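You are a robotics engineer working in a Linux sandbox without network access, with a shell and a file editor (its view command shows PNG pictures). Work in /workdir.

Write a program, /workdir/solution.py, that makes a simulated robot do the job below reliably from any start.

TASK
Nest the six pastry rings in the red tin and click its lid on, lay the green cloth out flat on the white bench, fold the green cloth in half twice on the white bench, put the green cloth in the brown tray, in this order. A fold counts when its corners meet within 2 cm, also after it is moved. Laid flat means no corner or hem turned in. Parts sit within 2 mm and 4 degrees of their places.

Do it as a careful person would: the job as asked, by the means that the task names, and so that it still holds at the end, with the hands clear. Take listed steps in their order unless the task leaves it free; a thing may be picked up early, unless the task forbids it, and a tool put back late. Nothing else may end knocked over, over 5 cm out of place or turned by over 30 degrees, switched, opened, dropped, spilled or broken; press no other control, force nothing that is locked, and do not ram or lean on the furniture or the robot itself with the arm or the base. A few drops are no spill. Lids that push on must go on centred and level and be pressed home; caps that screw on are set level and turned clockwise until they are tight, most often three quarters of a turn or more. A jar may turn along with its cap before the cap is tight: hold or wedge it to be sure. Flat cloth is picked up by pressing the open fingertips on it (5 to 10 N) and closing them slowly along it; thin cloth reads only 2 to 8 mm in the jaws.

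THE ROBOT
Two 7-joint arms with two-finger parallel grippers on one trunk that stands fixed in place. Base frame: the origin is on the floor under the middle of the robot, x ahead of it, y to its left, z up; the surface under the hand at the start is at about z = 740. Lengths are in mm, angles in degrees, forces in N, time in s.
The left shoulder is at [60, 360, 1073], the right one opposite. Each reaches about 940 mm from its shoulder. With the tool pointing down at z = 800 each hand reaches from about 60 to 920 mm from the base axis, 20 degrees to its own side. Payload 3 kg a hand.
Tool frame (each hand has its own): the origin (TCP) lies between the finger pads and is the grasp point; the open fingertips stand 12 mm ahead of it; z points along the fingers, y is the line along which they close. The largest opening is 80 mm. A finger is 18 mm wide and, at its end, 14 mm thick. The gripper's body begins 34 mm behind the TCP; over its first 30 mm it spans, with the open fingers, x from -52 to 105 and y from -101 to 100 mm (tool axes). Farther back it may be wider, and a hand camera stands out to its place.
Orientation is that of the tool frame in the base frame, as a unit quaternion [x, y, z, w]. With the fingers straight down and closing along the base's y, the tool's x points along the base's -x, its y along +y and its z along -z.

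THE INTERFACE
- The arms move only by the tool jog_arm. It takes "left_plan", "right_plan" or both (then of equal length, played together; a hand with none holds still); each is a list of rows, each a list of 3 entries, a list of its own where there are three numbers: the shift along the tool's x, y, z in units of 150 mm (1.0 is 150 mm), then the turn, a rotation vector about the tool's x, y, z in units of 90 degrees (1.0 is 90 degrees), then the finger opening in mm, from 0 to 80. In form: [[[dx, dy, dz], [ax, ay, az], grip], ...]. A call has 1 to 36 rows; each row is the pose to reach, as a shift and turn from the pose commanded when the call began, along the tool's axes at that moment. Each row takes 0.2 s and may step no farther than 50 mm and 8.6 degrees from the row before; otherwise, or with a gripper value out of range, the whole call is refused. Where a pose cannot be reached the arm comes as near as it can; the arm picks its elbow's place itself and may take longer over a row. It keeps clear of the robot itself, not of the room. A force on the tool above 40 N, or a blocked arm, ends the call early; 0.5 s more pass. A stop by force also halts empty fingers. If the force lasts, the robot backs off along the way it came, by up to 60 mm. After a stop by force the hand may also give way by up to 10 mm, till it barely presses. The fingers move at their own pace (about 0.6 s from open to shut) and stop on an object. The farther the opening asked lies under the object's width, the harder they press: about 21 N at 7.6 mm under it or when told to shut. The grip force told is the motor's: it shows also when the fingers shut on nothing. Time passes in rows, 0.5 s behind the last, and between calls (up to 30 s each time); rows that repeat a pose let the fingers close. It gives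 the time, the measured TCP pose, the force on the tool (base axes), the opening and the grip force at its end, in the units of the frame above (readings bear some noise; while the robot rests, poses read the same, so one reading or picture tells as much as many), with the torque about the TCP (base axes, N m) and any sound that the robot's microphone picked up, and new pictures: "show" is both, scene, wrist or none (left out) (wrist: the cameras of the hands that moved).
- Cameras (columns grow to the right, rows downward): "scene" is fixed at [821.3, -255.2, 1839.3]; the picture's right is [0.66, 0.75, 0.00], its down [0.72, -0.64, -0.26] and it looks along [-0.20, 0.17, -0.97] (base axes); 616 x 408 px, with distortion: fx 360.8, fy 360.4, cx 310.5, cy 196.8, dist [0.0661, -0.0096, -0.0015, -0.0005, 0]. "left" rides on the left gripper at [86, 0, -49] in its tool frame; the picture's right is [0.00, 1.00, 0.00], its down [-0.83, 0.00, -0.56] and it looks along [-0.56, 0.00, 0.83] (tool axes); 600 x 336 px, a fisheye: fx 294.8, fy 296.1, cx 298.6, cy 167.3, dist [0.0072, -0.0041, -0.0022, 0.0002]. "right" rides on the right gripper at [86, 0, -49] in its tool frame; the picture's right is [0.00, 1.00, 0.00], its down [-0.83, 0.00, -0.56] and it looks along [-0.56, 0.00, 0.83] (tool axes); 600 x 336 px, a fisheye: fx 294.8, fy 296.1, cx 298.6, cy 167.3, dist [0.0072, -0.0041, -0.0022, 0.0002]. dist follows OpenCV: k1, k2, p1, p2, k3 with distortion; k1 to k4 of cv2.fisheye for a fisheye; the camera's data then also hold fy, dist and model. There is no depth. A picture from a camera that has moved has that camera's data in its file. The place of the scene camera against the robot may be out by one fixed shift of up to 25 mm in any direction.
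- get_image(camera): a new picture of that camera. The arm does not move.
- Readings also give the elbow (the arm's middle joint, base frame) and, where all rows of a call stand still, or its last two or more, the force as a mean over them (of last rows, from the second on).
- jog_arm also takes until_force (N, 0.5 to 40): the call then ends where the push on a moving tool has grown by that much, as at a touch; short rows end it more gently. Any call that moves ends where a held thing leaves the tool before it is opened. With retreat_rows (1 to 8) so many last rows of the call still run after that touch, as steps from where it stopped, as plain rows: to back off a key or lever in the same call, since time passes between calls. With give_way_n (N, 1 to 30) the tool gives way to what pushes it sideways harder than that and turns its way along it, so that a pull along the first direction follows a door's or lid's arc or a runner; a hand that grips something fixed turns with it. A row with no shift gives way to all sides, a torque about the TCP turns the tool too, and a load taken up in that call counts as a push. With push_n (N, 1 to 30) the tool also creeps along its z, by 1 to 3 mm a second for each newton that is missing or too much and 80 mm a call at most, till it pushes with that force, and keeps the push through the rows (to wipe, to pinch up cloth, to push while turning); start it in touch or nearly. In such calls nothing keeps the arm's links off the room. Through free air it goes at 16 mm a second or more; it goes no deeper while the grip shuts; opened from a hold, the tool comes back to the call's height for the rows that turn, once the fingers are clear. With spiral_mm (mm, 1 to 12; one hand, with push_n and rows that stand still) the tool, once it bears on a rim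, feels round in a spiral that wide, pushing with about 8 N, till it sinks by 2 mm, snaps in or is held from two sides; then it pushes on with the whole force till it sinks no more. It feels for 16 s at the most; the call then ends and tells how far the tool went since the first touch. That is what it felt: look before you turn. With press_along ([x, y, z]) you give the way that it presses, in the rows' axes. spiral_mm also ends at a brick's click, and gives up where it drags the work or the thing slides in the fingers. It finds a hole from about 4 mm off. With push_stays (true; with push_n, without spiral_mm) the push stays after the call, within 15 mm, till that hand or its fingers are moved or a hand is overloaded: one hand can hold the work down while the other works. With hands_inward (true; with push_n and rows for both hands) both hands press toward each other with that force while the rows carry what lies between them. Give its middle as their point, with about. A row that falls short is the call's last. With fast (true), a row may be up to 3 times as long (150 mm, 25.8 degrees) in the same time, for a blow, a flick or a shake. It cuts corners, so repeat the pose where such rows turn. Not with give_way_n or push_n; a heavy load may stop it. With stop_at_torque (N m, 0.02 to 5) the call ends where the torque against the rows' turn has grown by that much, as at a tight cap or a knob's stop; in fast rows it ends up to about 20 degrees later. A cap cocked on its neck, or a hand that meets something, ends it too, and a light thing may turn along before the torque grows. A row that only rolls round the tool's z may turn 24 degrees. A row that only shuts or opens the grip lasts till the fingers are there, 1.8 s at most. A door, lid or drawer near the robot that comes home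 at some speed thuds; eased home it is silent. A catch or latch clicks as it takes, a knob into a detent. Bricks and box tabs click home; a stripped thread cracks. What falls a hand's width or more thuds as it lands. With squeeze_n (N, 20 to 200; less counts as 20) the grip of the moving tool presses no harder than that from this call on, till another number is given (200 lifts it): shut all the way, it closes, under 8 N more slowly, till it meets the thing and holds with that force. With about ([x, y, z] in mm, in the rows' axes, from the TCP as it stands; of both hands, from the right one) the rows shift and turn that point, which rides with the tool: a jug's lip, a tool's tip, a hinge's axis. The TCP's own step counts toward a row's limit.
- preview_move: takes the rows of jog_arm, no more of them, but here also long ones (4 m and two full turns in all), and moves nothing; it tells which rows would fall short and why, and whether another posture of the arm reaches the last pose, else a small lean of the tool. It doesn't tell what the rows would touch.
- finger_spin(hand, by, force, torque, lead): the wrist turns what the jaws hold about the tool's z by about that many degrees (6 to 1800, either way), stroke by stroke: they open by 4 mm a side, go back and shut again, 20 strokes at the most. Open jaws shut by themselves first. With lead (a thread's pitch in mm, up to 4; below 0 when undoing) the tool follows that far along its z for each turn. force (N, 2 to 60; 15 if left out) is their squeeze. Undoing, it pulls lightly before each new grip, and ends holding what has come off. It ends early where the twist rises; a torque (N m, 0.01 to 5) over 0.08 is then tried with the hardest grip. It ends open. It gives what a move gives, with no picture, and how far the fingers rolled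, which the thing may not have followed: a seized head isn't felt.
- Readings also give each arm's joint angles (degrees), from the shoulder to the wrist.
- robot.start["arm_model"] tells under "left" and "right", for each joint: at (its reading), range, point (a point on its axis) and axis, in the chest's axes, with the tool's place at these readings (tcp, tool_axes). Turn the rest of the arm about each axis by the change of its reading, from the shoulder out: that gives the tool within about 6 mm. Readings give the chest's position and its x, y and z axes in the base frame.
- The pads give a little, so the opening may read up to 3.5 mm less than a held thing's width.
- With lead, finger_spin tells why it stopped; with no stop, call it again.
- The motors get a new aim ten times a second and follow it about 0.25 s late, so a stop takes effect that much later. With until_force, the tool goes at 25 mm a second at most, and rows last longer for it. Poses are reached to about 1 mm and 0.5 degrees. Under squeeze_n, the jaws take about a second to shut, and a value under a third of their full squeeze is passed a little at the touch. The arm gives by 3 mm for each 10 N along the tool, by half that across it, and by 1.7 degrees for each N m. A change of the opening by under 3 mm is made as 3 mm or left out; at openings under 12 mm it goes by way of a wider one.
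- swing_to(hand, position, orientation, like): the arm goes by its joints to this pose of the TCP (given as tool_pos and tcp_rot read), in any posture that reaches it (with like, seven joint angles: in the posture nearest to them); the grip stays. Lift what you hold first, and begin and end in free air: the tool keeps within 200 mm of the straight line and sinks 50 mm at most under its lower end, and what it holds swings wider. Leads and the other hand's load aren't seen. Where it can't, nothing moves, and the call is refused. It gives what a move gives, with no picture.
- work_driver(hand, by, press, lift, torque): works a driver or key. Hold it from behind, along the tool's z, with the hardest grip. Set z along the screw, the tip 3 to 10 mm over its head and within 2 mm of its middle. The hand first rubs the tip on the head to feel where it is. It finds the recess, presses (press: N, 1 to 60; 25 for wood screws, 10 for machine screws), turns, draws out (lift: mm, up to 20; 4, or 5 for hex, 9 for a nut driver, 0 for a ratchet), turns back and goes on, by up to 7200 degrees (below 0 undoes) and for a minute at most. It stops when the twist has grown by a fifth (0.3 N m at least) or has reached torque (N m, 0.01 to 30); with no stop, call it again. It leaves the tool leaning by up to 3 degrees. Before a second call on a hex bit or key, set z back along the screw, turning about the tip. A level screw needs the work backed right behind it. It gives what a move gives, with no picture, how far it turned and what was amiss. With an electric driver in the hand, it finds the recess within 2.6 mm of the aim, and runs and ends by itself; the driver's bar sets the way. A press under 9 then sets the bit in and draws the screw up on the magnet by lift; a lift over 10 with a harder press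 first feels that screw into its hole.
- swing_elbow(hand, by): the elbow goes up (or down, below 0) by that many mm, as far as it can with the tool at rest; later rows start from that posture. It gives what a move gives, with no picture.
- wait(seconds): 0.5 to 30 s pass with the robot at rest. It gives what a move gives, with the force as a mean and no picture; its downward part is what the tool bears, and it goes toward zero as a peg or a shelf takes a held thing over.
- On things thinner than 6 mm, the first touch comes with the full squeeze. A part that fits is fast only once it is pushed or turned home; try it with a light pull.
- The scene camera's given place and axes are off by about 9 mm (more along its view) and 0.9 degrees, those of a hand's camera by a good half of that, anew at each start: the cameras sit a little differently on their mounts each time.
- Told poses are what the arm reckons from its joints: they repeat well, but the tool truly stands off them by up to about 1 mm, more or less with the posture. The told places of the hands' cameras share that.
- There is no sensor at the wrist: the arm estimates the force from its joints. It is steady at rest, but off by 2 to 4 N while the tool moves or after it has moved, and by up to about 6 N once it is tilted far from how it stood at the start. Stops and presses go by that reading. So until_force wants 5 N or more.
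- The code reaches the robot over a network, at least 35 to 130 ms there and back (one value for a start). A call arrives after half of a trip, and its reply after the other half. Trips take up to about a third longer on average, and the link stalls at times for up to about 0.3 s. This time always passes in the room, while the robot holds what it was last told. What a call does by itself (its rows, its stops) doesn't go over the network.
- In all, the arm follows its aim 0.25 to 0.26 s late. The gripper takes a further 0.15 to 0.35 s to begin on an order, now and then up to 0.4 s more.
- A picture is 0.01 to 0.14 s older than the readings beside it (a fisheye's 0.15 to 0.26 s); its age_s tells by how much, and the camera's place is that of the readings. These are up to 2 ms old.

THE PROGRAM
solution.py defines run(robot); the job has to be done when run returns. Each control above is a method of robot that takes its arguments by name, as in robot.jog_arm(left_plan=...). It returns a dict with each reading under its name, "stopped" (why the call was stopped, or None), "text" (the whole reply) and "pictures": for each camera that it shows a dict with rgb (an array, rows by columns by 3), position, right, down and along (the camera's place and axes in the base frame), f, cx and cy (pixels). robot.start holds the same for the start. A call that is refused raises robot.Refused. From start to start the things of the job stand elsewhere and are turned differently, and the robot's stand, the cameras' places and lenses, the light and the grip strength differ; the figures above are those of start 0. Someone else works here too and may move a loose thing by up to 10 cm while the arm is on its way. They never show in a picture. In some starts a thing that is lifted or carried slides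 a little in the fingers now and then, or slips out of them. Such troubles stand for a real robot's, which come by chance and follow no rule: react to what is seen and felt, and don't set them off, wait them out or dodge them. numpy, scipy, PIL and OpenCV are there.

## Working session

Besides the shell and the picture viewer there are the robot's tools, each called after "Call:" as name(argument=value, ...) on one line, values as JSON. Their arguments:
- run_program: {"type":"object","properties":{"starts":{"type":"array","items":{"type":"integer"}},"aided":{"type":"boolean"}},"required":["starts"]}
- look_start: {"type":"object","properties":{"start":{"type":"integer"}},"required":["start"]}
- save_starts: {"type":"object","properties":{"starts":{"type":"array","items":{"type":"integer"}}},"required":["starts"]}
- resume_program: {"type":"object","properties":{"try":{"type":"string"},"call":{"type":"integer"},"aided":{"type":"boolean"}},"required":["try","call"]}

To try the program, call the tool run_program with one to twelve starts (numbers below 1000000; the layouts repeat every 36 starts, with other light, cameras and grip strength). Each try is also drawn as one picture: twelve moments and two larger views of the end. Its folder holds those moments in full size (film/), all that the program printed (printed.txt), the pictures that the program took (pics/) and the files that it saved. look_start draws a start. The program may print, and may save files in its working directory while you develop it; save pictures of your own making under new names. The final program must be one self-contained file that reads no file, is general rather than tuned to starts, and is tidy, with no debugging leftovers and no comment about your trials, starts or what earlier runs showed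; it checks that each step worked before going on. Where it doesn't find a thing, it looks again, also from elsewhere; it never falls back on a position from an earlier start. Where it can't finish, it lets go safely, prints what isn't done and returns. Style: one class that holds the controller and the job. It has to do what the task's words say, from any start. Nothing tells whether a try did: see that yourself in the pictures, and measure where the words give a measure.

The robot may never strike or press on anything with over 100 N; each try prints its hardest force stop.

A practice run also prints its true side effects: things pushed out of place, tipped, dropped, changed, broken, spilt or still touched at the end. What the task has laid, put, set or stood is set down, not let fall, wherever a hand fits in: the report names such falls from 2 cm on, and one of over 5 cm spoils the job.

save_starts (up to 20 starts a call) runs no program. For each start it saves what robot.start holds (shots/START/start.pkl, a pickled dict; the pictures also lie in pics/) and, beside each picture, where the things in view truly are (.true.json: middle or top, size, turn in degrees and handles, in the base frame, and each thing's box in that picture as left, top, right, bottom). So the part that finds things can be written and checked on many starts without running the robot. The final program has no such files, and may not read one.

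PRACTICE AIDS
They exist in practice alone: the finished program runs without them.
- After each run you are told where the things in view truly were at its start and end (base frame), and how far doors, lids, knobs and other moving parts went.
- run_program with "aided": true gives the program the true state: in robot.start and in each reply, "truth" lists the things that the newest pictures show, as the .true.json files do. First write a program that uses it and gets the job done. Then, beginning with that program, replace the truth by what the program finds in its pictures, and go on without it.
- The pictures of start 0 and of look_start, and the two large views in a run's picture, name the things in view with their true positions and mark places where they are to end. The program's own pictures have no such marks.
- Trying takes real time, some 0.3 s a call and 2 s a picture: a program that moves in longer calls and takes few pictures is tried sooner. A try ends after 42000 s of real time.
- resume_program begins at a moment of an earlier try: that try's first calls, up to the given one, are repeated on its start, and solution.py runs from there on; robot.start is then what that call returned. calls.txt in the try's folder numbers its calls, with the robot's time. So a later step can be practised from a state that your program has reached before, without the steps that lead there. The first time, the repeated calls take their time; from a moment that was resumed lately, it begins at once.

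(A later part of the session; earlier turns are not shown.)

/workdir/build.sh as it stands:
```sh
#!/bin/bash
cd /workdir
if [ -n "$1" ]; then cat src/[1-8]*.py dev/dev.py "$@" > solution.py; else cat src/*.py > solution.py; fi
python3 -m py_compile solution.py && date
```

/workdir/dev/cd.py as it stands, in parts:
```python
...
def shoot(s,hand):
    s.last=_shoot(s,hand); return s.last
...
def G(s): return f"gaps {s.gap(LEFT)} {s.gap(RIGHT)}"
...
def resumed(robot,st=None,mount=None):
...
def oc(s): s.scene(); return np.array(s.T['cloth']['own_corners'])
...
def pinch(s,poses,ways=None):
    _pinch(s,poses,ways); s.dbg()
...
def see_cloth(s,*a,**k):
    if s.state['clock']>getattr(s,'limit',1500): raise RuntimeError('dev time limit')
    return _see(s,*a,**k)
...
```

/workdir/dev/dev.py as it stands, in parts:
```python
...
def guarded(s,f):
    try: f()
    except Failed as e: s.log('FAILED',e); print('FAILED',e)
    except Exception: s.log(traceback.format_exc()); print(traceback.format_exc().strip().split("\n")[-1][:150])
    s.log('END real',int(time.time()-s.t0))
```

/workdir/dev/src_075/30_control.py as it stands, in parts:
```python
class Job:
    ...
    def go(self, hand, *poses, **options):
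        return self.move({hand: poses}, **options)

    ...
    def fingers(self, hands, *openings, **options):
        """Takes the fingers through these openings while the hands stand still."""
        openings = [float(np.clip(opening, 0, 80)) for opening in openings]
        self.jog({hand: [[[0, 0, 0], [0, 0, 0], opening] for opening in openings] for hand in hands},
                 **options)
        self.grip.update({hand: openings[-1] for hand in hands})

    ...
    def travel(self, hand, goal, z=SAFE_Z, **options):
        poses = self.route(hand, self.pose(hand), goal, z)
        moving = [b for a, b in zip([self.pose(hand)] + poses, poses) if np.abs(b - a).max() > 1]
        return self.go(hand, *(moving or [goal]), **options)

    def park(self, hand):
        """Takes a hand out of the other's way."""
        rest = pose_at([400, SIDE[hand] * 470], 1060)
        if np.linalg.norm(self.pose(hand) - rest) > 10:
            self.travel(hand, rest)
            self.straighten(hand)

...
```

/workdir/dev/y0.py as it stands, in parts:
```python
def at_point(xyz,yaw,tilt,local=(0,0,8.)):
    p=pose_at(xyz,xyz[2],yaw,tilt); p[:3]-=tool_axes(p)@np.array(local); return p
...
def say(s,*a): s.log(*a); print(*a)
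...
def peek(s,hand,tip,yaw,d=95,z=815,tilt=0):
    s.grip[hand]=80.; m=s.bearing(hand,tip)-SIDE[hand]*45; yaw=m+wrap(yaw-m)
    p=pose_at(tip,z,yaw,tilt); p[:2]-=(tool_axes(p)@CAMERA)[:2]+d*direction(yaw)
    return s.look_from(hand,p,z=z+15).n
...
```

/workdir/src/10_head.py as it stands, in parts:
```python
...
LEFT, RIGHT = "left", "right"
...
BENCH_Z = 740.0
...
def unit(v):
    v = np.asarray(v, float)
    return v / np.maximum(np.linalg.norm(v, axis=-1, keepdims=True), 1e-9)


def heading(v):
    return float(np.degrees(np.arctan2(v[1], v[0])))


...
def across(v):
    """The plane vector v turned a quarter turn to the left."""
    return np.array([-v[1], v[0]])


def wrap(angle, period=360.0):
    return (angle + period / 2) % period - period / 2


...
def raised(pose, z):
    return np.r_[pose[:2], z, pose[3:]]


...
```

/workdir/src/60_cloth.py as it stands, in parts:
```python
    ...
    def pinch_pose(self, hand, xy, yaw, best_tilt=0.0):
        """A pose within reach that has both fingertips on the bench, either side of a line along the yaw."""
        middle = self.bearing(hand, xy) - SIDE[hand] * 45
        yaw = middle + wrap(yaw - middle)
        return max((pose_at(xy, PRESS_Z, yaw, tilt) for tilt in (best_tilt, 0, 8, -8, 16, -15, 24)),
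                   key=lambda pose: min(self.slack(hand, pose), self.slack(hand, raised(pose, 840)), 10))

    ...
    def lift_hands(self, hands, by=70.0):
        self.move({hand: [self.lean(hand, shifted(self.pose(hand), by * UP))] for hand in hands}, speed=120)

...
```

Call:
resume_program(try="056_start27", call=385, aided=true)

```text
start 27: the program ran to its end; ended at 812 s after 58 calls; force stops 0; side effects: none; picture: runs/079_start27/film.png
truly, at the start (base frame, mm): red tin middle [520.0, 266.0, 750.0], turned -20.0 degrees; purple pastry ring middle [623.0, 287.0, 755.0], turned 5.0 degrees; green pastry ring middle [376.0, 263.0, 755.0], turned -68.0 degrees; yellow pastry ring middle [446.0, 399.0, 755.0], turned -130.0 degrees; orange pastry ring middle [666.0, 416.0, 755.0], turned 42.0 degrees; pink pastry ring middle [537.0, 479.0, 755.0], turned 57.0 degrees; teal pastry ring middle [602.0, 146.0, 755.0], turned 48.0 degrees; red tin lid middle [747.0, 204.0, 764.0], turned -171.0 degrees; green cloth middle [585.0, -75.0, 760.0], its own corners [[497.0, 20.0, 741.0], [618.0, -23.0, 741.0], [642.0, -65.0, 760.0], [501.0, -171.0, 742.0]], 22% lying open; white bench top [660.0, -10.0, 740.0], turned -90.0 degrees; shift tray top [520.0, -410.0, 744.0], turned -90.0 degrees; brown tray middle [520.0, -410.0, 755.0], turned -90.0 degrees
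truly, at the end (base frame, mm): red tin middle [523.0, 465.0, 750.0], turned -26.0 degrees; red tin lid middle [523.0, 465.0, 774.0], turned -176.0 degrees; green cloth middle [591.0, 63.0, 742.0], its own corners [[760.0, -186.0, 748.0], [417.0, -174.0, 750.0], [417.0, 306.0, 754.0], [766.0, 304.0, 750.0]], 97% lying open; white bench top [660.0, -10.0, 740.0], turned -90.0 degrees; shift tray top [520.0, -410.0, 744.0], turned -90.0 degrees; brown tray middle [520.0, -410.0, 755.0], turned -90.0 degrees
{'FL': 3, 'FR': 0, 'NL': 2, 'NR': 1}
left True 2.2 held [41, -6, 38] now [-1, 4, 17]
right True 2.4 held [53, 11, 60] now [-3, -4, 20]
left True 2.6 held [30, -8, 44] now [1, 3, 25]
right True 2.2 held [39, 1, 40] now [-10, -4, 10]
[6, 10, 14, 18]
```

```bash
cd /workdir
cat > dev/y4.py <<'E'
def frame(s,k1,k0):
    o=oc(s); a,b=o[k1,:2],o[k0,:2]; u=unit(b-a); v=across(u); c=np.array(s.T['cloth']['centre'][:2]); v=v*np.sign((c-a)@v)
    return (a+b)/2,u,v
def uvz(s,M,u,v): return str([[round((q[:2]-M)@u),round((q[:2]-M)@v),round(q[2]-BENCH_Z)] for q in oc(s)]).replace(' ','')
def exp(s):
    o=oc(s); hand=LEFT; base=min((0,3),key=lambda k:o[k,2]); M,u,v=frame(s,1,base); say(s,M,u,v,uvz(s,M,u,v))
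    d=unit(u+v); tip=o[1,:2]; s.park(RIGHT)
    p=s.pinch_pose(hand,tip+46*d,heading(d)); s.grip[hand]=80.; s.travel(hand,raised(p,830),z=840)
    s.pinch({hand:p},{hand:d}); say(s,G(s),uvz(s,M,u,v))
    M=M+(oc(s)[base,:2]-o[base,:2]); turn=wrap(heading(v-u)-heading(d)); lean=np.sign(turn)
    def P(a,b,z,k,r=0): return at_point(np.r_[M+a*u+b*v,BENCH_Z+z],p[3]+turn*k,0,(0,0,12))+[0,0,0,0,0,r]
    s.go(hand,P(-60,50,55,.2),P(0,40,98,.5),speed=100,dwell=1); say(s,G(s),uvz(s,M,u,v))
    s.go(hand,P(60,25,62,.8),P(105,12,24,1),P(114,8,8,1),speed=80,dwell=2); say(s,G(s),uvz(s,M,u,v)); n1=s.shoot(hand).n
    s.fingers([hand],15,30,45,45); s.lift_hands([hand]); say(s,uvz(s,M,u,v))
    n2=peek(s,hand,M+150*u,heading(v-u),d=110,z=830); s.see_cloth(); say(s,n1,n2,s.n)
def run(robot):
    s=resumed(robot,27); guarded(s,lambda:exp(s))
E
./build.sh dev/cd.py dev/y0.py dev/y4.py
```

```text
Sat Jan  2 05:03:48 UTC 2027
```

Call:
resume_program(try="059_start27", call=421, aided=true)

```text
start 27: the program ran to its end; ended at 808 s after 23 calls; force stops 3, the hardest at 48 N; side effects: none; picture: runs/080_start27/film.png
truly, at the start (base frame, mm): red tin middle [520.0, 266.0, 750.0], turned -20.0 degrees; purple pastry ring middle [623.0, 287.0, 755.0], turned 5.0 degrees; green pastry ring middle [376.0, 263.0, 755.0], turned -68.0 degrees; yellow pastry ring middle [446.0, 399.0, 755.0], turned -130.0 degrees; orange pastry ring middle [666.0, 416.0, 755.0], turned 42.0 degrees; pink pastry ring middle [537.0, 479.0, 755.0], turned 57.0 degrees; teal pastry ring middle [602.0, 146.0, 755.0], turned 48.0 degrees; red tin lid middle [747.0, 204.0, 764.0], turned -171.0 degrees; green cloth middle [585.0, -75.0, 760.0], its own corners [[497.0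, 20.0, 741.0], [618.0, -23.0, 741.0], [642.0, -65.0, 760.0], [501.0, -171.0, 742.0]], 22% lying open; white bench top [660.0, -10.0, 740.0], turned -90.0 degrees; shift tray top [520.0, -410.0, 744.0], turned -90.0 degrees; brown tray middle [520.0, -410.0, 755.0], turned -90.0 degrees
truly, at the end (base frame, mm): red tin middle [523.0, 465.0, 750.0], turned -26.0 degrees; red tin lid middle [523.0, 465.0, 774.0], turned -176.0 degrees; green cloth middle [655.0, 257.0, 748.0], its own corners [[662.0, 406.0, 742.0], [603.0, 384.0, 741.0], [616.0, 386.0, 761.0], [672.0, 404.0, 749.0]], 31% lying open; white bench top [660.0, -10.0, 740.0], turned -90.0 degrees; shift tray top [520.0, -410.0, 744.0], turned -90.0 degrees; brown tray middle [520.0, -410.0, 755.0], turned -90.0 degrees
[542. 269.] [0.7 0.7] [ 0.7 -0.7] [[177,0,2],[-177,0,1],[-166,12,7],[179,9,12]]
gaps 3.7 47.7 [[166,-5,2],[-151,43,1],[-147,49,25],[171,4,7]]
gaps 3.5 47.7 [[181,2,2],[-13,6,86],[-13,11,117],[186,10,8]]
gaps 3.5 47.7 [[193,3,2],[123,-26,1],[127,-20,32],[198,11,9]]
[[193,3,2],[137,-26,1],[148,-18,21],[198,12,9]]
9 11 12
```

```bash
cd /workdir && ls && wc -l src/*.py dev/*.py
```

```text
__pycache__
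build.sh
dev
dump.py
mb.py
mm.py
mont.py
mv.py
mz.py
mz2.py
pics
pk.py
runs
shots
sl.py
solution.py
src
start0
view
   448 src/10_head.py
   252 src/20_cloth_vision.py
   167 src/30_control.py
   429 src/40_rings.py
    92 src/50_room.py
   346 src/60_cloth.py
   113 src/70_fold.py
    61 dev/base.py
    17 dev/bite.py
    22 dev/c1.py
    24 dev/c2.py
    61 dev/c3.py
     8 dev/c4.py
    19 dev/c5.py
     6 dev/c6.py
    12 dev/c7.py
   106 dev/cd.py
    33 dev/chain.py
    14 dev/cl.py
    45 dev/dev.py
    23 dev/e1.py
    28 dev/e2.py
    13 dev/e3.py
    10 dev/e4.py
    45 dev/f1.py
    29 dev/kin.py
    31 dev/mock.py
    16 dev/off.py
    15 dev/p1.py
    28 dev/p2.py
     2 dev/r4.py
    16 dev/s1.py
    12 dev/t1.py
    25 dev/t10.py
    15 dev/t11.py
    26 dev/t12.py
    29 dev/t2.py
    39 dev/t3.py
    22 dev/t4.py
    16 dev/t5.py
    25 dev/t6.py
    20 dev/t7.py
    11 dev/t8.py
    23 dev/t9.py
    33 dev/y0.py
    24 dev/y1.py
     8 dev/y2.py
     8 dev/y3.py
    17 dev/y4.py
  2884 total
```

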